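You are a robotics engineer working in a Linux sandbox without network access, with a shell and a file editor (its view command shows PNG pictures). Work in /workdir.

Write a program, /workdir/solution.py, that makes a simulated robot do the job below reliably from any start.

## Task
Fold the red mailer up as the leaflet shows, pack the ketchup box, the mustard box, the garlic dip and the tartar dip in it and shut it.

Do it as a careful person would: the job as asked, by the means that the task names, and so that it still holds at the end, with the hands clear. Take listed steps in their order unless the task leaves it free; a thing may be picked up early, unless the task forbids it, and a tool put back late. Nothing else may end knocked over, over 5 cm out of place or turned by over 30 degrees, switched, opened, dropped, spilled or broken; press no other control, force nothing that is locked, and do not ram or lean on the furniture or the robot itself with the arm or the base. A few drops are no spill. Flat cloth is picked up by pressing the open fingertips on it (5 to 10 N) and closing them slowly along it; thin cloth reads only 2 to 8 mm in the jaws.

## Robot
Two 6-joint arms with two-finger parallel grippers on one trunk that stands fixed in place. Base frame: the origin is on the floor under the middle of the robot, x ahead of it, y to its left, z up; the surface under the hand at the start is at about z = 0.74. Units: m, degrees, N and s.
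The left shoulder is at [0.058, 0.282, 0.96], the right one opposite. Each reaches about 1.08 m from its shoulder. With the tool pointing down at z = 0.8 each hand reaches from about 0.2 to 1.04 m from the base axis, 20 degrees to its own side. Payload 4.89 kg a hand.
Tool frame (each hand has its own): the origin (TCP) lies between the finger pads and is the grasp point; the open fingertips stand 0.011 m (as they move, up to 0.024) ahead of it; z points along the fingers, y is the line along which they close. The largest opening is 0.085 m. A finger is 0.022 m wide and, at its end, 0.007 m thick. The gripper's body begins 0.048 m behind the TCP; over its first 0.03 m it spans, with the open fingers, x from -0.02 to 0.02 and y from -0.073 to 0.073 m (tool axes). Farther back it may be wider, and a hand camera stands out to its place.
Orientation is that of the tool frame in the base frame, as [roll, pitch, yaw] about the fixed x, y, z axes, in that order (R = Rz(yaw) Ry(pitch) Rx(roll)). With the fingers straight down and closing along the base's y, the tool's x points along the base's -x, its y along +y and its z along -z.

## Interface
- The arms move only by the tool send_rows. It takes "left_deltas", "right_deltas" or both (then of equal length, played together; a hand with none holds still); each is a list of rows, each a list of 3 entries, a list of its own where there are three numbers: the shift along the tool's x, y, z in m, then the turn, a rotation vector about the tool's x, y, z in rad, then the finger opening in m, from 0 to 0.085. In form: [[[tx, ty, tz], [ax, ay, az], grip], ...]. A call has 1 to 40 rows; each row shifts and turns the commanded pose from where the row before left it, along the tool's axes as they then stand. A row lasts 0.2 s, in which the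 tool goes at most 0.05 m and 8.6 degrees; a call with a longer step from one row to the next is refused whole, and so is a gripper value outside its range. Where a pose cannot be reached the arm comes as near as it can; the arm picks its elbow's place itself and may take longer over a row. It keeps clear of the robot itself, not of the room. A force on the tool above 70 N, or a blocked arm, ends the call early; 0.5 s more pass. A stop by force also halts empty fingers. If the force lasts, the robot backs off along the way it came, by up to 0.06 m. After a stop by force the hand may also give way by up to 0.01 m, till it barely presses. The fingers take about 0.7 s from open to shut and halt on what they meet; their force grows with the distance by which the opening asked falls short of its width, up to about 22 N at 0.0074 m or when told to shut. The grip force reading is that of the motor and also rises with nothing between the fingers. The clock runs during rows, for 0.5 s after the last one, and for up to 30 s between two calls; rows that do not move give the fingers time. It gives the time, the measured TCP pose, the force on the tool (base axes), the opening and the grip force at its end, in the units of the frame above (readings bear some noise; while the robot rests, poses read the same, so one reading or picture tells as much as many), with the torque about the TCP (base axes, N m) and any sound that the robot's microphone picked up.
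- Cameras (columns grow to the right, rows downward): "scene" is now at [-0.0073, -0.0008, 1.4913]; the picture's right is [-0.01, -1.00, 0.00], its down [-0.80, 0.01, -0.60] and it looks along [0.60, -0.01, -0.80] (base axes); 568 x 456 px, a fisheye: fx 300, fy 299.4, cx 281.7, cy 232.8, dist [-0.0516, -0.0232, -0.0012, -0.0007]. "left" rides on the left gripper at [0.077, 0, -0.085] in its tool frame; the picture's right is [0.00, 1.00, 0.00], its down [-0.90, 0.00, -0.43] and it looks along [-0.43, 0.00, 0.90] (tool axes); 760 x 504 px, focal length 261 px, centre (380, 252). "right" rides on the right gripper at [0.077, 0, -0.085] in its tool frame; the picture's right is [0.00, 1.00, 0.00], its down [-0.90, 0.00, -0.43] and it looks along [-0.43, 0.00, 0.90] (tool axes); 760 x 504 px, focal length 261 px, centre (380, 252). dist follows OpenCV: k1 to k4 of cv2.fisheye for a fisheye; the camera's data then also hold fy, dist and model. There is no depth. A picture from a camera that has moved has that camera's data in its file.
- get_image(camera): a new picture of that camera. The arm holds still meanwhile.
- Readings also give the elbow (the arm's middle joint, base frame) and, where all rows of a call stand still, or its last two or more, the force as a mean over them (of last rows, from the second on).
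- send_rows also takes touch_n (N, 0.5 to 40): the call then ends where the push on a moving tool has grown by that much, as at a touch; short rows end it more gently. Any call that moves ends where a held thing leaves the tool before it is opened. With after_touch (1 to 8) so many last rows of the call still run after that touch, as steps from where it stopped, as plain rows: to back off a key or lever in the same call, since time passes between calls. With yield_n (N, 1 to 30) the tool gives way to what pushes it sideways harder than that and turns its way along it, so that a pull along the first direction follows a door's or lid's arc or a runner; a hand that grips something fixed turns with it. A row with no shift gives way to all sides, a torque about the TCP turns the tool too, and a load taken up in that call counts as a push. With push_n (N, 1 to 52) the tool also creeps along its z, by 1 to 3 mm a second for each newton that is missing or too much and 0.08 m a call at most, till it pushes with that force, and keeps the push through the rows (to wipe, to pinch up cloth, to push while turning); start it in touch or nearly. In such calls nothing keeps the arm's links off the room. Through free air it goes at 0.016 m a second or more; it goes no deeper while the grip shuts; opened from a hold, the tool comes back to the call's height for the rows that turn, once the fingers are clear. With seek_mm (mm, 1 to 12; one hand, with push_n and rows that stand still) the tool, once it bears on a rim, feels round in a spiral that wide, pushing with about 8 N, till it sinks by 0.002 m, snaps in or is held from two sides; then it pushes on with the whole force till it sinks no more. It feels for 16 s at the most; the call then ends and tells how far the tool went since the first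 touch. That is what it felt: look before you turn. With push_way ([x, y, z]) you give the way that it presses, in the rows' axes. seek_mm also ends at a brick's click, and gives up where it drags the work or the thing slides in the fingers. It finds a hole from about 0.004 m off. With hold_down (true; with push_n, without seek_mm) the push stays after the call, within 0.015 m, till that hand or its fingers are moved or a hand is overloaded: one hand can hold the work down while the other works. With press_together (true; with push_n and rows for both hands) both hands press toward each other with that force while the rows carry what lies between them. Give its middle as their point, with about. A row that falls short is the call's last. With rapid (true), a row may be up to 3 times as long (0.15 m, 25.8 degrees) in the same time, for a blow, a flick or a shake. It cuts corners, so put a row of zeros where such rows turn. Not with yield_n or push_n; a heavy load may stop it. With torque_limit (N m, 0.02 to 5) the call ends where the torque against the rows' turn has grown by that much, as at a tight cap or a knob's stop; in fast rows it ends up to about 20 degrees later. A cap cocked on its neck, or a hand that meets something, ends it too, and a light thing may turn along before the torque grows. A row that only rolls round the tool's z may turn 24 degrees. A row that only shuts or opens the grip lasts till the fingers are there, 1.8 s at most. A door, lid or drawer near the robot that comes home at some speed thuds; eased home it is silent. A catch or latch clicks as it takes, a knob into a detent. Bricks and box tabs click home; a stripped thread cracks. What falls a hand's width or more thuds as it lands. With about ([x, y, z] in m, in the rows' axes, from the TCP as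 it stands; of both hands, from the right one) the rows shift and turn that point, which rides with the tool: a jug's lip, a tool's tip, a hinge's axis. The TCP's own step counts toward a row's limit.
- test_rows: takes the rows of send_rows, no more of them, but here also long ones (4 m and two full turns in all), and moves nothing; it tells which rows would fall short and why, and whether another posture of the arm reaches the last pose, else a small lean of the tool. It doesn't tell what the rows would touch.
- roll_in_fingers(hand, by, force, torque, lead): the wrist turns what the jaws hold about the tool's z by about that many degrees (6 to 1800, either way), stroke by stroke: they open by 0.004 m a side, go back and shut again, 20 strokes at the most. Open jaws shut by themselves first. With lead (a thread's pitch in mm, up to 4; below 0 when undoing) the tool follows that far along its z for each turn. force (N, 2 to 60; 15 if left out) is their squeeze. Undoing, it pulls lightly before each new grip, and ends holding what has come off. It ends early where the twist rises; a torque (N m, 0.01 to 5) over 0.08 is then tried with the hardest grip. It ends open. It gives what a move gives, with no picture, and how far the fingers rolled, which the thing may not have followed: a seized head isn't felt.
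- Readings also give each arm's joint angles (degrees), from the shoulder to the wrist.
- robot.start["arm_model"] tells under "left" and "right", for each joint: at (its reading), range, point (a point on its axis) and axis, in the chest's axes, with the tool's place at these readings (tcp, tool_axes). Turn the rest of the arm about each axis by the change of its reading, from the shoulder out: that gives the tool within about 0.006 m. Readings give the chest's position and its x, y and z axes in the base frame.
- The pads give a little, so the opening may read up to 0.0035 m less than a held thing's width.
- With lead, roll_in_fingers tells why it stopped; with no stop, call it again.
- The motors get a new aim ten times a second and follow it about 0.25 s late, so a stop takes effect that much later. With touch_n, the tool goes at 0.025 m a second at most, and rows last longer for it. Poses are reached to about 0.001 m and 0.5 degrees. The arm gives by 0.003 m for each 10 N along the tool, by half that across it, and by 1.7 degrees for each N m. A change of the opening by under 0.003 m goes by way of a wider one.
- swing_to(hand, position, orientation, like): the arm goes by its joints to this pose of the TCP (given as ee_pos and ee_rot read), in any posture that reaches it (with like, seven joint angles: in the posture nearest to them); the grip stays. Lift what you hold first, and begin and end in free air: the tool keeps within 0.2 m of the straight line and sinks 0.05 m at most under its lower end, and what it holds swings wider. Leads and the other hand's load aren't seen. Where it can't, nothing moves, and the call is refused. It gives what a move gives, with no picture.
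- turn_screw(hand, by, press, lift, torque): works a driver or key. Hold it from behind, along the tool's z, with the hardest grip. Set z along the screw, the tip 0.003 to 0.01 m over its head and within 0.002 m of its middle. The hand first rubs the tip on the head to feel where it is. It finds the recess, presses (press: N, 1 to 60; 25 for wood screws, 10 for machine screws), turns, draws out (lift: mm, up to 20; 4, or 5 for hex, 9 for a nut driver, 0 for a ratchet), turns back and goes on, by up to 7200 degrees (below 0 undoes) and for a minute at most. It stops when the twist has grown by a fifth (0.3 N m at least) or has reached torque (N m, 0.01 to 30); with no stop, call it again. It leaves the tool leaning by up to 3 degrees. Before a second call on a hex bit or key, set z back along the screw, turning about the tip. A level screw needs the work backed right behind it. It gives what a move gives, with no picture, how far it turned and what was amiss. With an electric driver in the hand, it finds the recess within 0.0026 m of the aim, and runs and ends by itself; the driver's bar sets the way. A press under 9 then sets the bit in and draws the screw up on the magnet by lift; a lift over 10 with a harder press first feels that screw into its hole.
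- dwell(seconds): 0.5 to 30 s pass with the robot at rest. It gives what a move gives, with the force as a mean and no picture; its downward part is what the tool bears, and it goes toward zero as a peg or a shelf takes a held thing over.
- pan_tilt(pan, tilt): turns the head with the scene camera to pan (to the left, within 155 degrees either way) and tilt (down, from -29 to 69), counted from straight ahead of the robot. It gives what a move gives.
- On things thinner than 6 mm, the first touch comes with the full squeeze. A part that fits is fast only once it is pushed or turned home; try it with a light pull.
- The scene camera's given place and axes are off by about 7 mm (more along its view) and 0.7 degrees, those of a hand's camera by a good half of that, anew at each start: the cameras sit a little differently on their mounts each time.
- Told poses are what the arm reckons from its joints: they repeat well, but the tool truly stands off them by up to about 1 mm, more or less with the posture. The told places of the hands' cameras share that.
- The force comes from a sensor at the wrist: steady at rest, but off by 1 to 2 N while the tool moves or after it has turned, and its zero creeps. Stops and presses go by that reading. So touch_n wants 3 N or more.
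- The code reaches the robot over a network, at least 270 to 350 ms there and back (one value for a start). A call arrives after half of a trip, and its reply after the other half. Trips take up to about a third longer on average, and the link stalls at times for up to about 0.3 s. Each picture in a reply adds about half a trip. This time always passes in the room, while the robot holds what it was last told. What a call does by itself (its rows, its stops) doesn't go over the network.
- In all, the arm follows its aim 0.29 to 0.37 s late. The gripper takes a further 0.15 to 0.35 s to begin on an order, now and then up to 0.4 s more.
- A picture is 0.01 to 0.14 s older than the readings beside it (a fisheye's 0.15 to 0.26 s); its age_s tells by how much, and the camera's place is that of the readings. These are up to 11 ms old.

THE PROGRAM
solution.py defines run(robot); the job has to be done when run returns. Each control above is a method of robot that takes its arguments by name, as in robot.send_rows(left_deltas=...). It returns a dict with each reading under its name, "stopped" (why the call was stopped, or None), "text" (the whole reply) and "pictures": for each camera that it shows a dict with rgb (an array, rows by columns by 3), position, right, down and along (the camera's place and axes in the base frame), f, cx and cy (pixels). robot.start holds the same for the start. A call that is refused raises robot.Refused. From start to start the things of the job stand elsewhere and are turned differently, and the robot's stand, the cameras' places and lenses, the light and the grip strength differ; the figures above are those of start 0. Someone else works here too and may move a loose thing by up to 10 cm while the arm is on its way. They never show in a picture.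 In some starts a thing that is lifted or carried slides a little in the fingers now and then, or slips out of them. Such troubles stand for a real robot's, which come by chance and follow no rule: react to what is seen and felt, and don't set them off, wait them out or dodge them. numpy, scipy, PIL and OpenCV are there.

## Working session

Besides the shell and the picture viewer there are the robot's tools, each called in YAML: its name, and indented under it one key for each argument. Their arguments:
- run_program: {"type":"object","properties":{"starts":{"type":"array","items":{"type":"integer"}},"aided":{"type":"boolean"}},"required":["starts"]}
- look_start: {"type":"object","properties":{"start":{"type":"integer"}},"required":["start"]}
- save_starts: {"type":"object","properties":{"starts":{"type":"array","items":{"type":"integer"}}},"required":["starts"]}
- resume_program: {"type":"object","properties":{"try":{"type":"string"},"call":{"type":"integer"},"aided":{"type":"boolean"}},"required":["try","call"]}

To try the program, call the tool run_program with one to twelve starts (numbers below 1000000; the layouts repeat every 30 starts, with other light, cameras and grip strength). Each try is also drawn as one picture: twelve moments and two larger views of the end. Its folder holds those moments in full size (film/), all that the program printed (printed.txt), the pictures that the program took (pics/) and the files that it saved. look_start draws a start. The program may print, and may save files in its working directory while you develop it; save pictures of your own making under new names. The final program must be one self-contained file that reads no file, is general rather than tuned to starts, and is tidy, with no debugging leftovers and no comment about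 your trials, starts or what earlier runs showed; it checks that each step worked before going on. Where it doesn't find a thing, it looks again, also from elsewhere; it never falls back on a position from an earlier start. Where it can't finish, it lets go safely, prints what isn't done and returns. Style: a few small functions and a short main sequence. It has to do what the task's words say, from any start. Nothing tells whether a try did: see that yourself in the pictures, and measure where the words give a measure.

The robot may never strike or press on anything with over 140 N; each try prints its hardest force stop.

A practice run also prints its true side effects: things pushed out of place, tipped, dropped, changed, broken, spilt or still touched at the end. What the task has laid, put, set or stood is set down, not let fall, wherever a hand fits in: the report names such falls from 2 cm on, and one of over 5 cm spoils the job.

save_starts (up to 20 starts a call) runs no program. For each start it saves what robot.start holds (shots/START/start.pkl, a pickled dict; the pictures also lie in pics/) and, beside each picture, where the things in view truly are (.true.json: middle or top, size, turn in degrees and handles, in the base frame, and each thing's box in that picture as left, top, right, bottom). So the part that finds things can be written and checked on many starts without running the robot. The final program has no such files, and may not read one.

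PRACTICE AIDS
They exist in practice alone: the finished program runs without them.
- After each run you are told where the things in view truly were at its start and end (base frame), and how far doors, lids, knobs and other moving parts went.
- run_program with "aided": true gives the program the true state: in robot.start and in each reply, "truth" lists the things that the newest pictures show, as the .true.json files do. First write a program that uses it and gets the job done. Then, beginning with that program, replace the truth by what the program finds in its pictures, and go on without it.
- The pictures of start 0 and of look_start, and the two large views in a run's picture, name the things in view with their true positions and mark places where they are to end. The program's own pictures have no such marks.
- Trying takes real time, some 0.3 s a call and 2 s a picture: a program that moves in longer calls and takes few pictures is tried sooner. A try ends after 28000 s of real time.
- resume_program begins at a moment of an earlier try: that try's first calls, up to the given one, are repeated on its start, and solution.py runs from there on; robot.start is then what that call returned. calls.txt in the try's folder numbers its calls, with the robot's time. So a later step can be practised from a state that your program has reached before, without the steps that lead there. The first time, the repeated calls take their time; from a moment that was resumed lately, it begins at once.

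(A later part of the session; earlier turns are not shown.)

```bash
cd /workdir && cat dev/lib.py && cat mk.sh lg.sh
```

```text
import re
import numpy as np
from scipy.spatial.transform import Rotation as Rot
MM=1e-3
import builtins
def print(*a):
    with open('log.txt','a') as f: builtins.print(*a,file=f)
def unit(v):
    v=np.array(v,float); return v/np.linalg.norm(v)
def tip_reach(w):
    """mm from TCP to finger tips, opening w mm"""
    return np.sqrt(57.5**2-(w/2-5.7)**2)-33.5
def axes(z,x):
    z=unit(z); x=np.array(x,float); x=unit(x-z*(x@z))
    return np.array([x,np.cross(z,x),z]).T
def sd(a): return np.sin(np.radians(a))
def cd(a): return np.cos(np.radians(a))
def rot(ax,deg): return Rot.from_rotvec(unit(ax)*np.radians(deg)).as_matrix()
class Abort(Exception): pass
def run(robot):
    g=Rig(robot)
    try: main(g)
    except Abort: pass
class P:
    """tip midpoint (mm, mailer frame), R, opening mm"""
    def __init__(s,p,R,w=0): s.p=np.array(p,float); s.R=R; s.w=w
    def __add__(s,d): return P(s.p+np.array(d,float),s.R,s.w)
    def __sub__(s,d): return s+(-np.array(d,float))
    def grip(s,w): return P(s.p,s.R,w)
class Rig:
    def __init__(s,robot):
        s.robot=robot; s.last=robot.start; s.o=np.array([0,0,0.74]); s.F=np.eye(3); s.cmd={}; s.n=0
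        for h in ('left','right'): s.sync(h, s.last[h+'_width']/MM if s.last[h+'_grasp_force']<10 else 0)
        for h in ('left','right'):
            f=np.array(s.last[h+'_contact_force'])
            if np.linalg.norm(f)>10: s.cmd[h]=(s.cmd[h][0]-[0,0,f[2]/3*MM],)+s.cmd[h][1:]
    def sync(s,h,w=None):
        s.cmd[h]=(np.array(s.last[h+'_ee_pos']),Rot.from_euler('xyz',s.last[h+'_ee_rot'],degrees=True).as_matrix(),s.cmd[h][2] if w is None else float(np.clip(w,0,85)))
    def frame(s,x,y,deg): s.o=np.array([x,y,s.o[2]]); s.F=rot([0,0,1],deg)
    def base(s,q):
        R=s.F@q.R
        return (s.o+s.F@q.p*MM-R[:,2]*tip_reach(q.w)*MM,R,q.w)
    def local(s,c):
        return P(s.F.T@((c[0]-s.o)/MM+c[1][:,2]*tip_reach(c[2])),s.F.T@c[1],c[2])
    def at(s,h): return s.local(s.cmd[h])
    def meas(s,h): return s.local((np.array(s.last[h+'_ee_pos']),Rot.from_euler('xyz',s.last[h+'_ee_rot'],degrees=True).as_matrix(),s.last[h+'_width']/MM))
    def force(s,h): return s.F.T@np.array(s.last.get(h+'_mean force',s.last[h+'_contact_force']))
    def move(s,left=None,right=None,v=150,w=40,tag=''):
        paths={h:([q] if isinstance(q,P) else list(q)) for h,q in (('left',left),('right',right)) if q is not None}
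        cur=dict(s.cmd); poses=[]
        for i in range(max(map(len,paths.values()))):
            goal={**cur,**{h:s.base(q[min(i,len(q)-1)]) for h,q in paths.items()}}
            rv={h:Rot.from_matrix(cur[h][1].T@goal[h][1]).as_rotvec() for h in cur}
            n=max(1,*[int(np.ceil(max(np.linalg.norm(goal[h][0]-cur[h][0])/(v*MM*0.2),np.degrees(np.linalg.norm(rv[h]))/(w*0.2),abs(goal[h][2]-cur[h][2])/20)-1e-6)) for h in paths])
            for t in np.arange(1,n+1)/n:
                poses.append({h:(p+(goal[h][0]-p)*t,R@Rot.from_rotvec(rv[h]*t).as_matrix(),g+(goal[h][2]-g)*t) for h,(p,R,g) in cur.items()})
            cur=goal
        hands=list(paths)
        while poses:
            part=[s.cmd]+poses[:40]
            rows={h+'_deltas':[[(a[h][1].T@(b[h][0]-a[h][0])).tolist(),Rot.from_matrix(a[h][1].T@b[h][1]).as_rotvec().tolist(),float(np.clip(b[h][2],0,85))*MM] for a,b in zip(part,part[1:])] for h in hands}
            s.last=s.robot.send_rows(**rows); s.n+=1
            stop=s.last['stopped']
            if stop and 'held thing left' in stop:
                k=int(re.search(r'row (\d+)',stop).group(1)); tag+=f' [slip{k}]'
                for h in cur: s.sync(h)
                poses=poses[k-1:]; hands=list(cur)
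                if tag.count('slip')>8: break
                continue
            s.cmd=dict(part[-1]); poses=poses[40:]
            if stop or 'reach' in s.last['text']: break
        s.log(tag,paths)
        if s.last['stopped'] or 'reach' in s.last['text']: raise Abort()
    def need(s,k,lo):
        if s.told.get(k,0)<lo: print('ABORT',k); raise Abort()
    resync=False
    def log(s,tag,hs=('left','right')):
        t=f"#{s.n} {s.last['time_s']:.0f}s {tag}"
        for h in hs:
            m=s.meas(h); t+=f" |{h[0]} {np.round(m.p,1).tolist()} e{np.round(m.p-s.at(h).p,1).tolist()} w{m.w:.1f} F{np.round(s.force(h),1).tolist()}"
        for h in ('left','right'):
            if h not in hs and np.linalg.norm(s.force(h))>6: t+=f" ({h[0]}{np.round(s.force(h)).astype(int).tolist()})"
        extra=[l for l in s.last['text'].split('\n') if not l.startswith(('time_s','left_','right_','chest','head','left joints','right joints'))]
        print(t.replace(', ',','),*['TOUCH' if 'as was asked' in e else e[:170] for e in extra],s.tdiff())
    told={}
    def tdiff(s,r=None):
        out=[]
        for t in (r or s.last).get('truth',[]):
            k=t['name'].replace('red mailer ','')
            if 'now' in t: k=''.join(x[0] for x in k.split()).upper(); v=round(t['now'],1 if k[1:] in('WT',) else None)
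            elif k=='red mailer': k='M'; v=tuple([round(c*1000) for c in t['centre']]+[round(t['yaw']),round(t['tilt'])])
            else: continue
            if s.told.get(k,0)!=v: out.append(f'{k}={v}'.replace(' ',''))
            s.told[k]=v
        return ' '.join(sorted(out))
    def true_frame(s,r=None):
        T={t['name'].replace('red mailer ',''):t for t in (r or s.last)['truth']}
        m=T['red mailer']; s.frame(*m['centre'][:2],m['yaw']+90)
        num=den=0
        for k,a in (('tuck flap',0),('lid',0),('back wall',0),('front wall',180),('left outer wall',90),('left wall top',90),('left inner wall',90),('right outer wall',-90),('right wall top',-90),('right inner wall',-90)):
            if k in T:
                d=np.array(T[k]['centre'])-m['centre']; w=d[0]**2+d[1]**2
                num+=w*((np.degrees(np.arctan2(d[1],d[0]))-a-m['yaw']-90+180)%360-180); den+=w
        s.frame(*m['centre'][:2],m['yaw']+90+num/(den+0.003))
    def press(s,h,n,**kw):
        s.last=s.robot.send_rows(**{h+'_deltas':[[[0,0,0],[0,0,0],s.cmd[h][2]*MM]]*5},push_n=n,**kw); s.n+=1
        s.sync(h); s.log('press',[h])
    def swing(s,h,q,**kw):
        p,R,w=s.base(q)
        s.last=s.robot.swing_to(hand=h,position=p.tolist(),orientation=Rot.from_matrix(R).as_euler('xyz',degrees=True).tolist(),**kw); s.n+=1
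        s.cmd[h]=(p,R,s.cmd[h][2]); s.log('swing',[h]); print('    joints',s.last[h+'_joint angles'])
    def head(s,pan,tilt): s.last=s.robot.pan_tilt(pan=pan,tilt=tilt); s.n+=1
    def dwell(s,t): s.last=s.robot.dwell(seconds=t); s.n+=1; s.log('dwell')
    def pic(s,c):
        r=s.robot.get_image(camera=c); s.n+=1; s.seen=r; print(f'#{s.n} pic',c,s.tdiff(r))
        return r['pictures'][c]
#!/bin/bash
cd /workdir; cat dev/lib.py "$@" > solution.py; python3 dry.py 2>&1 | tail -15; date +%T
#!/bin/bash
cd /workdir; d=$(ls -d runs/* | sort -V | tail -1); echo $d $(date +%T); tail -n ${1:-200} $d/log.txt | cut -c1-260; tail -5 $d/printed.txt
```

```bash
cd /workdir && cat dev/st.py dev/e3.py && ls runs && ls . dev pics
```

```text
UP=np.array([0,0,1.]); U=np.array([1.,0,0]); V=np.array([0,1.,0])
SIDE={'left':1,'right':-1}
def leaning(toward,deg,camera):
    """tool axes: hand's top leans toward a level direction"""
    return rot(np.cross(UP,toward),deg)@axes(-UP,camera)
def hold(g,h,q,n=25,via=()):
    g.move(**{h:list(via)+[q+[0,0,30],q+[0,0,4],q,q+[0,0,-n/6],q+[0,0,-n/3]]},tag='hold')
class Crease:
    def __init__(s,at,out,camera): s.at=np.array(at,float); s.out=np.array(out,float); s.cam=np.array(camera,float)
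    def tip(s,d,z,lean=-1,w=0):
        """pushing corner at d outward of the crease, height z"""
        R=leaning(s.out,lean,s.cam)
        across=s.out*cd(lean)-UP*sd(lean)
        return P(s.at+s.out*d+UP*z+across*(11 if abs(s.cam@s.out)>0.5 else -w/2),R,w)
    def arc(s,a,r,lean=-1,w=0):
        return s.tip(r*cd(a)+1.5*sd(a),1.5+r*sd(a)-1.5*cd(a),lean,w)
    def push(s,a,r,R,w=0):
        n=s.out*sd(a)-UP*cd(a)
        return P(s.at+UP*1.5+(s.out*cd(a)+UP*sd(a))*r+n*(1.5+11*abs(n@R[:,0])+(w/2+4.4)*abs(n@R[:,1])),R,w)
def catch_edge(g,h,c,L,want,via=()):
    g.move(**{h:list(via)+[c.tip(L+6,30),c.tip(L+6,6)]}); g.sync(h); f0=g.force(h)
    g.move(**{h:c.tip(L+6,-2.5)},v=30,tag='table')
    z=g.meas(h).p[2]-c.tip(0,0).p[2]-0.6
    d=L-want/3.2
    for _ in range(5):
        g.move(**{h:c.tip(d,z)},v=15,tag='bite')
        miss=want-(g.force(h)-f0)@c.out
        if miss<1.5: break
        d-=miss/2.8
    return d
def release(g,h):
    g.move(**{h:g.at(h)+[0,0,35]},tag='release')
def lift_edge(g,h,c,L,to=90,via=(),n=13):
    r=catch_edge(g,h,c,L,n,via)
    g.move(**{h:[c.arc(a,np.interp(a,[10,30,60,90],[r,r-1.2,r-2,r-2])) for a in [2,5,10,15,20,25]+list(range(30,to+1,10))]},v=50,tag='lift')
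RH=leaning(unit([-1,-0.5,0]),35,-V)
def set_flap(g):
    hold(g,'right',P([160,0,6.5],RH),35)
    c=Crease([264.9,0,0],U,-U)
    lift_edge(g,'left',c,62.5,100)
    g.move(left=[c.tip(10,80),c.tip(70,80)]); g.need('TF',35)
    release(g,'right')
def back_wall(g):
    hold(g,'right',P([-30,-10,6.5],RH),35)
    R=leaning(V,50,-U)
    def hook(a):
        r=np.interp(a,[3.5,8,12,18,25,90],[227,222,216,212,210,206])
        return P([77.5+r*cd(a),80,-8.5+r*sd(a)],R)
    g.move(left=[g.at('left')+[0,100,0],hook(3.5)+[0,35,30],hook(3.5)+[0,35,0]]+[hook(a) for a in [3.5,8,12,18]+list(range(25,111,5))],v=120); g.need('L',3)
    c=Crease([66.5,50,0],U,-U); R=leaning(U,40,V)
    g.move(left=[hook(110)+[0,30,30],hook(110)+[100,130,30],P([260,200,80],R),P([260,50,20],R)],v=200); g.pic('scene')
    g.move(left=[c.push(a,55,R) for a in range(25,91,10)],v=100); g.pic('scene')
    g.move(left=[c.push(a,55,R) for a in range(100,151,10)],v=60); g.pic('scene')
    g.move(left=[c.push(a,55,R) for a in (160,168)],v=60)
    g.pic('scene')
    g.move(left=[c.push(a,55,R) for a in range(160,79,-10)]+[P([200,50,120],R)]); g.pic('scene')
def front_wall(g):
    release(g,'right')
    g.move(right=[P([-150,-22,40],axes(-UP,-U))])
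    q=P([20,20,4.2],leaning(V,35,-U),0)
    hold(g,'left',q,38,via=[P([190,230,150],leaning(V,10,V),0),P([0,230,150],q.R),q+[-20,30,100]])
    c=Crease([-66.5,-22,0],-U,-U)
    lift_edge(g,'right',c,69,90)
    g.move(right=[c.tip(10,85),c.tip(70,85)]); g.pic('left'); g.need('FW',35)
    c=Crease([-66.5,-60,0],-U,-U); R=leaning(-U,10,-U)
    g.move(right=[c.tip(70,40)]+[c.push(a,55,R) for a in range(40,171,10)],v=100)
    g.move(right=[c.push(a,55,R) for a in range(160,59,-20)],v=100)
OTHER={'left':'right','right':'left'}
def ear(g,h,end,top=165):
    out=V*SIDE[h]; e=U*end; hinge=e*66.5+out*105+UP*15
    def at(a):
        R=rot(np.cross(UP,-e),np.interp(a,[70,130],[0,15]))@leaning(out,np.interp(a,[50,110],[50,25]),-U)
        n=e*cd(a)+out*sd(a)
        return P(hinge+(out*cd(a)-e*sd(a))*43+n*(1.5+11*abs(n@R[:,0])+4.4*abs(n@R[:,1])),R)
    first=P(e*130+out*148+UP*15,at(0).R)
    g.move(**{h:[first+out*60+UP*80-e*130,first+out*60+UP*40,first+out*40,first]+[at(a) for a in range(0,91,15)]})
    g.move(**{h:[at(a) for a in np.linspace(105,top,5)]},v=100)
    g.move(**{h:[at(top-20),at(top-40),at(100),at(75),at(75)+out*30+UP*70]})
def hold_floor(g,h,via=()):
    out=V*SIDE[h]; q=P(out*50+UP*4.9,leaning(out,10,out))
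    hold(g,h,q,36,via=list(via)+[q+[0,0,100]])
def side_lift(g,h):
    out=V*SIDE[h]
    c=Crease(out*184,out,out)
    lift_edge(g,h,c,67,90,via=[c.tip(76,100)],n=10)
    g.move(**{h:[c.tip(10,90),c.tip(70,90)]})
def side_raise(g,h):
    out=V*SIDE[h]; R=axes(-UP,-U)
    def way(a): return out*cd(a)+UP*sd(a)
    g.move(**{h:[P(out*212+UP*90,R,70),P(out*212+UP*28,R,70),P(out*190+UP*42,R,60),P(out*184+UP*48,R,20),P(out*184+UP*48,R,0)]})
    g.move(**{h:[P(out*108.3+UP*48+way(a)*75.7,R) for a in (0,10,20,30,40,50)]},v=70)
    g.move(**{h:[P(out*108.3+UP*48+way(a)*75.7,R) for a in (60,70,80,90)]},v=70); g.pic(h)
    g.move(**{h:[P(out*112+UP*124,R,40),P(out*160+UP*135,R,65),P(out*200+UP*150,R,65)]}); g.pic(h)
def side_roll(g,h):
    out=V*SIDE[h]
    def fork(v,z,lean,w): return P(out*v+UP*z-(out*cd(lean)-UP*sd(lean))*w/2,leaning(out,lean,-U),w)
    g.move(**{h:[fork(270,100,45,65),fork(265,35,45,65),fork(200,38,45,65),fork(160,46,45,65)]})
    g.move(**{h:[fork(130,52,45,65),fork(111.5,55,45,65)]},v=60); g.pic(h)
    g.move(**{h:[fork(111,55,20,55)]},v=40,w=20); g.pic(h)
    g.move(**{h:[fork(110,50,0,50)]},v=40,w=20); g.pic(h)
    g.move(**{h:[fork(110,38,0,40),fork(110,32,0,30)]},v=20); g.pic(h)
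    g.move(**{h:[fork(110,28,0,20),fork(110,28,0,10)]},v=20)
    g.move(**{h:g.at(h).grip(0)}); g.pic(h)
def hold_ears(g,h):
    out=V*SIDE[h]; R=axes(-UP,out)
    def at(z,w): return P(out*109+UP*z,R,w)
    g.move(**{h:[g.at(h)+[0,0,115],at(100,85),at(80,85)]}); g.sync(h)
    g.move(**{h:[at(75,85),at(74,75),at(70,55),at(65,40),at(61,32)]},v=8); g.pic(h)
    g.move(**{h:at(52,32)},v=20); g.pic(h)
def roll2(g,h):
    q=g.at(h)
    for dz,w in ((8,14),(8,8),(0,8),(-7,8),(-7,4),(5,4),(-7,4),(-7,0),(5,0),(-9,0),(-9,9),(-9,13)):
        g.move(**{h:q.grip(w)+[0,0,dz]},v=20); 
    g.pic('right')
    g.move(**{h:q.grip(20)+[0,0,12]},v=20)
    g.move(**{h:g.at(h).grip(60)+[0,0,30]},v=20); g.pic('right')
def main(g):
    g.pic('scene'); g.true_frame(g.seen)
    roll2(g,'left')
003_start2
004_start2
005_start9
006_start9
007_start9
008_start9
009_start9
010_start9
011_start9
012_start9
013_start9
014_start9
015_start9
016_start9
017_start9
018_start9
019_start9
020_start9
021_start9
022_start9
023_start9
024_start9
025_start9
026_start9
027_start9
028_start9
029_start9
030_start9
031_start9
032_start9
033_start9
034_start9
035_start9
.:
__pycache__
dev
dry.py
lg.sh
mk.sh
mont.py
pics
rect.py
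runs
shots
solution.py
start0

dev:
e1.py
e2.py
e3.py
e4.py
lib.py
st.py

pics:
a.png
all0.png
all1.png
all2.png
b.png
```

```bash
cd /workdir && for r in 030 031 032 033 034 035; do echo == $r; cut -c1-250 runs/${r}_start9/log.txt; done; ls runs/035_start9 runs/035_start9/pics runs/033_start9/pics; cat mont.py dry.py
```

```text
== 030
#1 pic scene BW=69 FW=81 LBE=84 LFE=85 LIW=29 LOW=43 LWT=1 M=(486,185,741,-84,0) RBE=84 RFE=83 ROW=1
#2 221s  |r [-2.0,-110.2,76.5] e[-2.0,-1.2,-3.5] w84.7 F[-1.6,-1.1,1.5] 
#3 224s  |r [0.3,-108.7,62.7] e[0.3,0.3,1.7] w31.9 F[-2.2,-1.7,7.0] BW=83 FW=83 L=-21
#4 pic right 
#5 226s  |r [0.7,-108.9,54.1] e[0.7,0.1,2.1] w33.7 F[-2.1,-2.4,7.0] BW=91 FW=91
#6 pic right 
#7 231s  |l [0.6,137.4,68.8] e[0.6,0.4,-0.2] w64.9 F[0.5,1.0,1.0] (r[-2,-2,6]) LBE=89 LFE=89 LIW=33 LOW=82 LWT=2 M=(486,185,742,-84,0)
#8 233s  |l [0.0,88.9,77.9] e[0.0,0.4,-0.1] w65.1 F[-0.0,0.6,1.4] (r[-2,-1,6]) LBE=90 LFE=90 LIW=54 LOW=90 LWT=7 M=(486,185,741,-84,0)
#9 pic left 
#10 236s  |l [0.2,85.1,64.0] e[0.2,-0.1,-0.4] w55.2 F[0.2,0.6,2.5] (r[-3,-1,7]) LIW=85 LOW=89 LWT=11 RBE=83 ROW=0
#11 pic left 
#12 239s  |l [0.7,84.7,49.9] e[0.7,-0.3,-0.1] w50.4 F[0.4,0.5,2.4] (r[-3,-1,7]) BW=92 LIW=110 LOW=90 LWT=10 RBE=84
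#13 pic left 
#14 243s  |l [-0.1,95.1,31.7] e[-0.1,0.1,-0.3] w30.8 F[1.1,-0.1,0.4] (r[-3,-2,8]) BW=91 LIW=140 LWT=9 M=(486,186,741,-84,0) RBE=83 RFE=82
#15 pic left 
#16 246s  |l [0.6,104.2,29.2] e[0.6,-0.8,1.2] w18.0 F[-1.4,-2.1,4.9] (r[-2,-1,9]) LIW=133 LWT=33 M=(486,189,741,-84,0) RBE=80 RFE=80
#17 247s  |l [0.5,105.8,29.2] e[0.5,0.8,1.2] w14.3 F[-0.9,4.2,6.0] (r[-2,-1,10]) LIW=128 LWT=43
#18 pic left LWT=45
== 031
#1 pic scene LBE=90 LFE=90 LIW=85 LOW=89 M=(486,185,741,-84,0) RBE=83 RFE=83
#2 239s  |l [0.3,99.2,71.0] e[0.0,-0.0,-0.0] w18.7 F[-0.1,0.9,4.2] (r[-2,-2,5]) stopped in row 7 (left hand): the held thing left the tool; the commanded pose is now the measured one LIW=97 LOW=90 M=(486,184,741,-84,0) RBE=84
== 032
#1 pic scene LBE=90 LFE=90 LIW=85 LOW=89 LWT=11 M=(486,185,741,-84,0) RBE=83 RFE=83
#2 239s  |l [-0.1,101.4,71.5] e[-0.1,-0.2,0.1] w20.5 F[-0.5,0.7,1.7] (r[-2,-2,7]) LIW=94 LOW=88 LWT=7 M=(486,184,741,-84,0) RBE=84
#4 243s  [slip2] |l [0.1,100.6,66.9] e[0.1,-0.5,0.5] w19.6 F[0.3,1.0,3.7] (r[-2,-1,6]) LIW=105 LOW=89 LWT=10 RBE=83
#5 244s  |l [0.4,100.8,62.0] e[0.4,0.2,0.3] w19.6 F[-0.1,0.2,3.8] (r[-3,-1,6]) LIW=121 LOW=88
#6 246s  |l [0.6,100.1,55.7] e[0.6,-0.4,0.7] w19.6 F[1.3,1.0,2.9] (r[-2,-1,6]) LIW=134 LOW=89 LWT=9
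#7 248s  |l [0.4,99.5,46.5] e[0.4,-1.0,1.5] w20.0 F[0.9,-2.8,5.5] (r[-2,-2,6]) LIW=140 LOW=90 LWT=12 M=(486,185,741,-84,0)
#8 249s  |l [0.6,99.8,32.2] e[0.6,-0.7,2.2] w20.9 F[1.0,-2.3,8.8] (r[-2,-1,7]) LIW=134 LWT=27 M=(486,186,741,-84,0)
#9 252s  |l [0.7,104.9,28.2] e[0.7,-0.1,0.2] w13.2 F[-0.2,1.2,3.0] (r[-3,-1,8]) LIW=126 LWT=48 M=(486,187,741,-84,0) RBE=82 RFE=82
#10 253s  |l [0.6,106.5,27.9] e[0.6,1.5,-0.1] w9.9 F[0.6,3.2,3.0] (r[-3,-2,9]) LIW=124 LWT=54
#11 pic left LWT=55
#12 256s  |l [0.7,106.6,26.0] e[0.7,1.6,10.0] w9.2 F[-3.4,5.1,30.9] (r[-2,-1,9]) LIW=121 LWT=59
#13 pic left LIW=120
#14 258s  |l [-0.3,105.0,15.6] e[-0.3,-0.0,-0.4] w50.4 F[0.5,-0.0,0.5] (r[-2,-2,9]) LIW=114 LOW=89 LWT=44
#15 pic left 
== 033
#1 pic scene LBE=90 LFE=90 LIW=140 LOW=90 LWT=12 M=(486,185,741,-84,0) RBE=83 RFE=83
#2 251s  |l [18.9,104.3,30.8] e[-1.1,1.0,0.8] w15.2 F[-0.7,-0.4,9.9] (r[-2,-1,10]) LIW=127 LWT=44 M=(492,188,741,-87,0) RBE=82 RFE=81
#3 253s  |l [19.1,104.1,24.5] e[-0.9,0.8,0.5] w15.6 F[1.3,-1.6,6.7] (r[-2,-2,10]) LIW=126 LWT=46
#4 254s  |l [19.0,104.2,20.1] e[-1.0,0.9,0.1] w15.2 F[1.3,-0.4,6.0] (r[-2,-2,10]) LIW=125 LWT=47
#5 255s  |l [19.1,104.2,17.0] e[-0.9,0.9,-0.0] w15.2 F[1.6,-0.3,6.3] (r[-2,-2,9]) LWT=49
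#6 256s  |l [18.9,104.4,13.6] e[-1.1,1.1,-0.4] w15.2 F[0.9,0.4,6.5] (r[-2,-1,10]) LIW=124 LWT=50
#7 257s  |l [19.0,104.7,13.0] e[-1.0,1.4,2.0] w14.7 F[1.4,0.5,10.1] (r[-2,-1,10]) LWT=51
#8 258s  |l [18.8,104.7,12.1] e[-1.2,1.4,4.1] w14.7 F[-2.0,0.2,19.7] (r[-2,-1,9]) LIW=123
#9 pic left 
#10 261s  |l [18.6,107.2,11.6] e[-1.4,1.9,3.6] w9.9 F[-1.9,4.3,22.3] (r[-2,-2,9]) LIW=122 LWT=58
#11 pic left LIW=121
#12 263s  |l [19.0,106.6,10.7] e[-1.0,1.3,7.7] w9.9 F[-4.9,-2.7,46.7] (r[-1,-1,6]) LIW=119 LWT=61 M=(491,188,741,-87,0)
#13 266s  |l [18.9,106.4,10.6] e[-1.1,1.1,7.6] w20.5 F[-2.6,3.0,28.7] (r[-2,-1,8]) LIW=109 LWT=66 M=(490,188,741,-86,0)
#14 pic left LIW=108
#15 269s  |l [19.4,106.1,37.4] e[-0.6,0.8,-2.6] w60.1 F[1.0,-0.7,0.6] (r[-2,-2,9]) LIW=100 LOW=87 LWT=45
#16 pic left 
== 034
#1 pic scene BW=91 LFE=90 LIW=108 LOW=90 LWT=66 M=(490,188,741,-86,0) RBE=82 RFE=81
#2 pic right 
#3 268s  |l [11.3,104.6,10.1] e[0.1,0.3,12.3] w20.5 F[-2.7,1.3,32.7] (r[-2,-2,8]) LIW=107 LWT=68
#4 269s  |l [11.1,104.4,10.0] e[-0.1,0.1,15.1] w20.5 F[-4.1,4.8,41.7] (r[-2,-2,8]) LIW=105 LWT=69
#5 270s  |l [11.1,104.5,9.7] e[-0.1,0.2,17.8] w20.5 F[-3.3,2.1,49.6] (r[-2,-1,8]) LIW=104 LWT=70 M=(491,188,741,-86,0) RBE=81
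#6 pic right LWT=71
#7 272s  |l [10.9,103.3,9.4] e[-0.3,-1.0,17.6] w16.7 F[-2.1,4.2,49.5] (r[-2,-1,8]) 
#8 274s  |l [11.0,104.2,9.4] e[-0.2,-0.1,17.5] w10.8 F[-7.4,0.2,52.2] (r[-2,-1,8]) LIW=110 LWT=69
#9 pic right LWT=70 M=(490,187,741,-86,0) RBE=82
#10 276s  |l [11.5,104.6,10.0] e[0.3,0.3,10.1] w20.0 F[-1.6,1.7,29.1] (r[-3,-2,9]) LIW=109
#11 279s  |l [11.7,103.8,40.3] e[0.5,-0.5,0.4] w60.1 F[1.2,-1.1,1.5] (r[-3,-1,9]) LIW=95 LOW=87 LWT=48 M=(491,188,741,-86,0)
#12 pic right 
== 035
#1 pic scene BW=91 LFE=90 LIW=108 LOW=90 LWT=66.1 M=(490,188,741,-86,0) RBE=82 RFE=81
#2 268s  |l [11.3,104.6,11.1] e[0.1,0.3,2.2] w14.3 F[1.2,4.0,6.2] (r[-3,-2,9]) LIW=111 LWT=66.4
#3 270s  |l [11.3,104.4,11.1] e[0.1,0.1,2.2] w9.9 F[-0.1,3.0,7.8] (r[-3,-2,9]) LIW=114 LWT=66.1 M=(490,187,741,-86,0)
#4 271s  |l [11.4,104.4,10.6] e[0.2,0.1,9.7] w9.9 F[0.9,0.8,23.7] (r[-2,-2,9]) LIW=113 LWT=66.6
#5 272s  |l [11.3,104.5,9.8] e[0.1,0.2,16.0] w9.9 F[-1.2,1.6,46.3] (r[-2,-1,8]) LIW=112 LWT=68.4
#6 274s  |l [11.0,104.5,9.4] e[-0.2,0.3,15.5] w9.9 F[-2.6,3.1,44.0] (r[-2,-1,9]) LIW=110 LWT=69.5
#7 276s  |l [11.5,103.4,9.8] e[0.3,-0.9,4.0] w9.7 F[-2.5,1.0,27.6] (r[-2,0,7]) LIW=111 LWT=69.1 M=(491,186,742,-86,0) RBE=83 RFE=82
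#8 277s  |l [11.1,103.8,9.2] e[-0.1,-0.5,15.4] w9.7 F[0.2,-2.4,53.9] (r[-4,-2,10]) LWT=69.2 M=(491,187,742,-86,0) RBE=84
#9 278s  |l [11.2,104.1,9.4] e[-0.0,-0.2,15.5] w9.7 F[-3.8,-1.0,47.7] (r[-2,-1,9]) LIW=110 LWT=69.9 M=(491,187,741,-86,0)
#10 280s  |l [11.5,103.7,9.9] e[0.3,-0.6,4.1] w9.7 F[0.7,1.7,16.2] (r[-2,-1,8]) LIW=111 LWT=69.5 M=(491,186,742,-86,0) RBE=85
#11 282s  |l [10.8,103.5,9.2] e[-0.4,-0.8,17.4] w9.7 F[4.1,7.0,49.1] (r[-2,-1,10]) LIW=110 LWT=69.8 M=(490,186,741,-86,0)
#12 284s  |l [10.1,103.7,9.1] e[-1.1,-0.6,17.3] w10.8 F[-0.9,2.8,51.4] (r[-2,-1,9]) LWT=69.4 M=(490,187,741,-85,0) RBE=84 RFE=81
#13 287s  |l [9.7,104.2,10.7] e[-1.5,-0.1,18.8] w13.6 F[-0.4,-0.6,3.8] (r[-3,-2,10]) LIW=113 LWT=65.3 RBE=85
#14 pic right 
#15 291s  |l [11.4,104.3,12.0] e[0.2,-0.0,-0.9] w19.6 F[0.3,-0.9,0.7] (r[-2,-2,10]) LIW=112 LWT=62.6 RBE=84
#16 294s  |l [12.3,103.2,42.5] e[1.1,-1.1,-0.3] w60.5 F[1.6,-0.8,0.7] (r[-2,-2,10]) LIW=94 LOW=87 LWT=47.7 RBE=85
#17 pic right 
runs/033_start9/pics:
154_scene.json
154_scene.png
162_left.json
162_left.png
164_left.json
164_left.png
168_left.json
168_left.png
170_left.json
170_left.png

runs/035_start9:
calls.txt
film
film.png
log.txt
pics
printed.txt
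solution.py

runs/035_start9/pics:
171_scene.json
171_scene.png
185_right.json
185_right.png
188_right.json
188_right.png
import sys,glob,os
from PIL import Image,ImageDraw
# usage: mont.py run cols scale pattern... [crop=l,t,r,b]
a=sys.argv[1:]; crop=None
if a[-1].startswith('crop='): crop=tuple(map(int,a.pop()[5:].split(',')))
d=sorted(glob.glob('runs/*'),key=lambda x:int(x[5:].split('_')[0]))[-1] if a[0]=='last' else glob.glob(f'runs/{a[0]}_*')[0]
fs=[f for p in a[3:] for f in sorted(glob.glob(f'{d}/{p}' if '/' in p or p.endswith('png') else f'{d}/pics/{p}.png')) if '/000_' not in f]
cols=int(a[1]); sc=float(a[2]); ims=[]
for f in fs:
    im=Image.open(f).convert('RGB')
    if crop: im=im.crop(crop)
    im=im.resize((int(im.width*sc),int(im.height*sc)),Image.LANCZOS); ImageDraw.Draw(im).text((3,3),os.path.basename(f),fill=(255,255,0)); ims.append(im)
w=max(i.width for i in ims);h=max(i.height for i in ims)
W=Image.new('RGB',(w*min(cols,len(ims)),h*((len(ims)+cols-1)//cols)))
for i,im in enumerate(ims): W.paste(im,(w*(i%cols),h*(i//cols)))
W.save('pics/a.png'); print(W.size,len(ims))
"""kinematic dry run: dry.py [start] ; warns on reach, limits, arm-arm distance"""
import sys,pickle,json,copy,os,runpy,numpy as np
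from scipy.spatial.transform import Rotation as Rot
class Arm:
    def __init__(s,m,chest,q):
        s.m={k:np.array(v,float) for k,v in m.items()}; s.c=np.array(chest); s.q=np.array(q,float)
    def fk(s,q):
        m=s.m; R=np.eye(3); t=s.c.copy(); pts=[]; ax=[]
        for i in range(7):
            pts.append(R@m['point'][i]+t); ax.append(R@m['axis'][i])
            Ri=Rot.from_rotvec(m['axis'][i]*np.radians(q[i]-m['at'][i])).as_matrix()
            t=t+R@(m['point'][i]-Ri@m['point'][i]); R=R@Ri
        return R@m['tcp']+t,R@m['tool_axes'].T,np.array(pts),np.array(ax)
    def ik(s,p,R):
        for _ in range(12):
            p0,R0,pts,ax=s.fk(s.q); e=np.r_[p-p0,0.3*Rot.from_matrix(R@R0.T).as_rotvec()]
            if np.linalg.norm(e)<3e-4: break
            J=np.c_[np.cross(ax,p0-pts),0.3*ax].T
            s.q=np.clip(s.q+np.degrees(J.T@np.linalg.solve(J@J.T+1e-5*np.eye(6),e)).clip(-15,15),*s.m['range'].T)
        s.pts=pts; s.p=p0; s.R=R0
        return np.linalg.norm(e)
    def balls(s):
        P=s.pts; z=s.R[:,2]; up=P[1]+(P[3]-P[0]); up=P[3]+(P[1]-P[0])*0.95
        w2=s.p-z*0.242
        segs=[(P[1],up,.06),(P[3],P[4],.05),(P[4],P[5],.05),(P[5],w2,.05),(w2,s.p-z*0.09,.045)]
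        return np.array([np.r_[a+(b-a)*t,r] for a,b,r in segs for t in np.linspace(0,1,7)])
class Robot:
    class Refused(Exception): pass
    def __init__(s,n):
        s.start=pickle.load(open(f'/workdir/shots/{n}/start.pkl','rb')); s.start['truth']=json.load(open(f'/workdir/shots/{n}/pics/000_scene.true.json'))['things']
        s.r=dict(s.start); s.r['text']=''; s.n=0
        s.arm={h:Arm(s.r['arm_model'][h],s.r['chest position'],s.r[h+'_joint angles']) for h in ('left','right')}
        s.pose={h:(np.array(s.r[h+'_ee_pos']),Rot.from_euler('xyz',s.r[h+'_ee_rot'],degrees=True).as_matrix()) for h in s.arm}
        for h in s.arm: s.arm[h].ik(*s.pose[h])
    def out(s,dt):
        s.n+=1; s.r['time_s']+=dt+0.4
        for h,(p,R) in s.pose.items(): s.r[h+'_ee_pos']=p.tolist(); s.r[h+'_ee_rot']=Rot.from_matrix(R).as_euler('xyz',degrees=True).tolist(); s.r[h+'_joint angles']=s.arm[h].q.round().tolist()
        return dict(s.r)
    def send_rows(s,left_deltas=None,right_deltas=None,**kw):
        rows={h:r for h,r in (('left',left_deltas),('right',right_deltas)) if r}; N=len(next(iter(rows.values()))); warn={}
        assert 1<=N<=40 and all(len(r)==N for r in rows.values()); json.dumps(rows)
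        for i in range(N):
            for h,r in rows.items():
                t,a,w=r[i]; assert np.linalg.norm(t)<=0.05 and np.linalg.norm(a)<=np.radians(8.6) and 0<=w<=0.085,r[i]
                p,R=s.pose[h]; s.pose[h]=(p+R@t,R@Rot.from_rotvec(a).as_matrix()); s.r[h+'_width']=w
                e=s.arm[h].ik(*s.pose[h])
                if e>0.004: warn[h+' unreachable']=(i,round(e,3),s.arm[h].q.round().tolist())
                b=s.arm[h].balls()[14:]
                if (b[:,0]-b[:,3]).min()<0.13: warn[h+' near trunk']=round((b[:,0]-b[:,3]).min(),3)
                if (b[:,0]+b[:,3]).max()>0.95: warn[h+' far']=max(warn.get(h+' far',0),round((b[:,0]+b[:,3]).max(),3))
                if (b[:,2]-b[:,3]).min()<0.76: warn[h+' low']=round((b[:,2]-b[:,3]).min(),3)
            A,B=s.arm['left'].balls(),s.arm['right'].balls()
            d=(np.linalg.norm(A[:,None,:3]-B[None,:,:3],axis=2)-A[:,None,3]-B[None,:,3]).min()
            if d<0.04: warn['arms']=min(warn.get('arms',(9,0)),(round(d,3),i))
        if warn: print('  call',s.n+1,str(warn).replace('np.float64',''))
        return s.out(N*0.2+0.5)
    def get_image(s,camera): r=s.out(0.1); r['pictures']=s.start['pictures']; return r
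    def pan_tilt(s,**k): return s.out(1)
    def dwell(s,seconds): return s.out(seconds)
if __name__=='__main__':
    os.makedirs('/tmp/dry',exist_ok=True); os.chdir('/tmp/dry'); open('log.txt','w')
    m=runpy.run_path('/workdir/solution.py'); m['Rig'].need=lambda *a:None
    for n in sys.argv[1:] or ['9']:
        r=Robot(n); m['run'](r); print('dry',n,'ok: calls',r.n,'time',round(r.r['time_s']))
```

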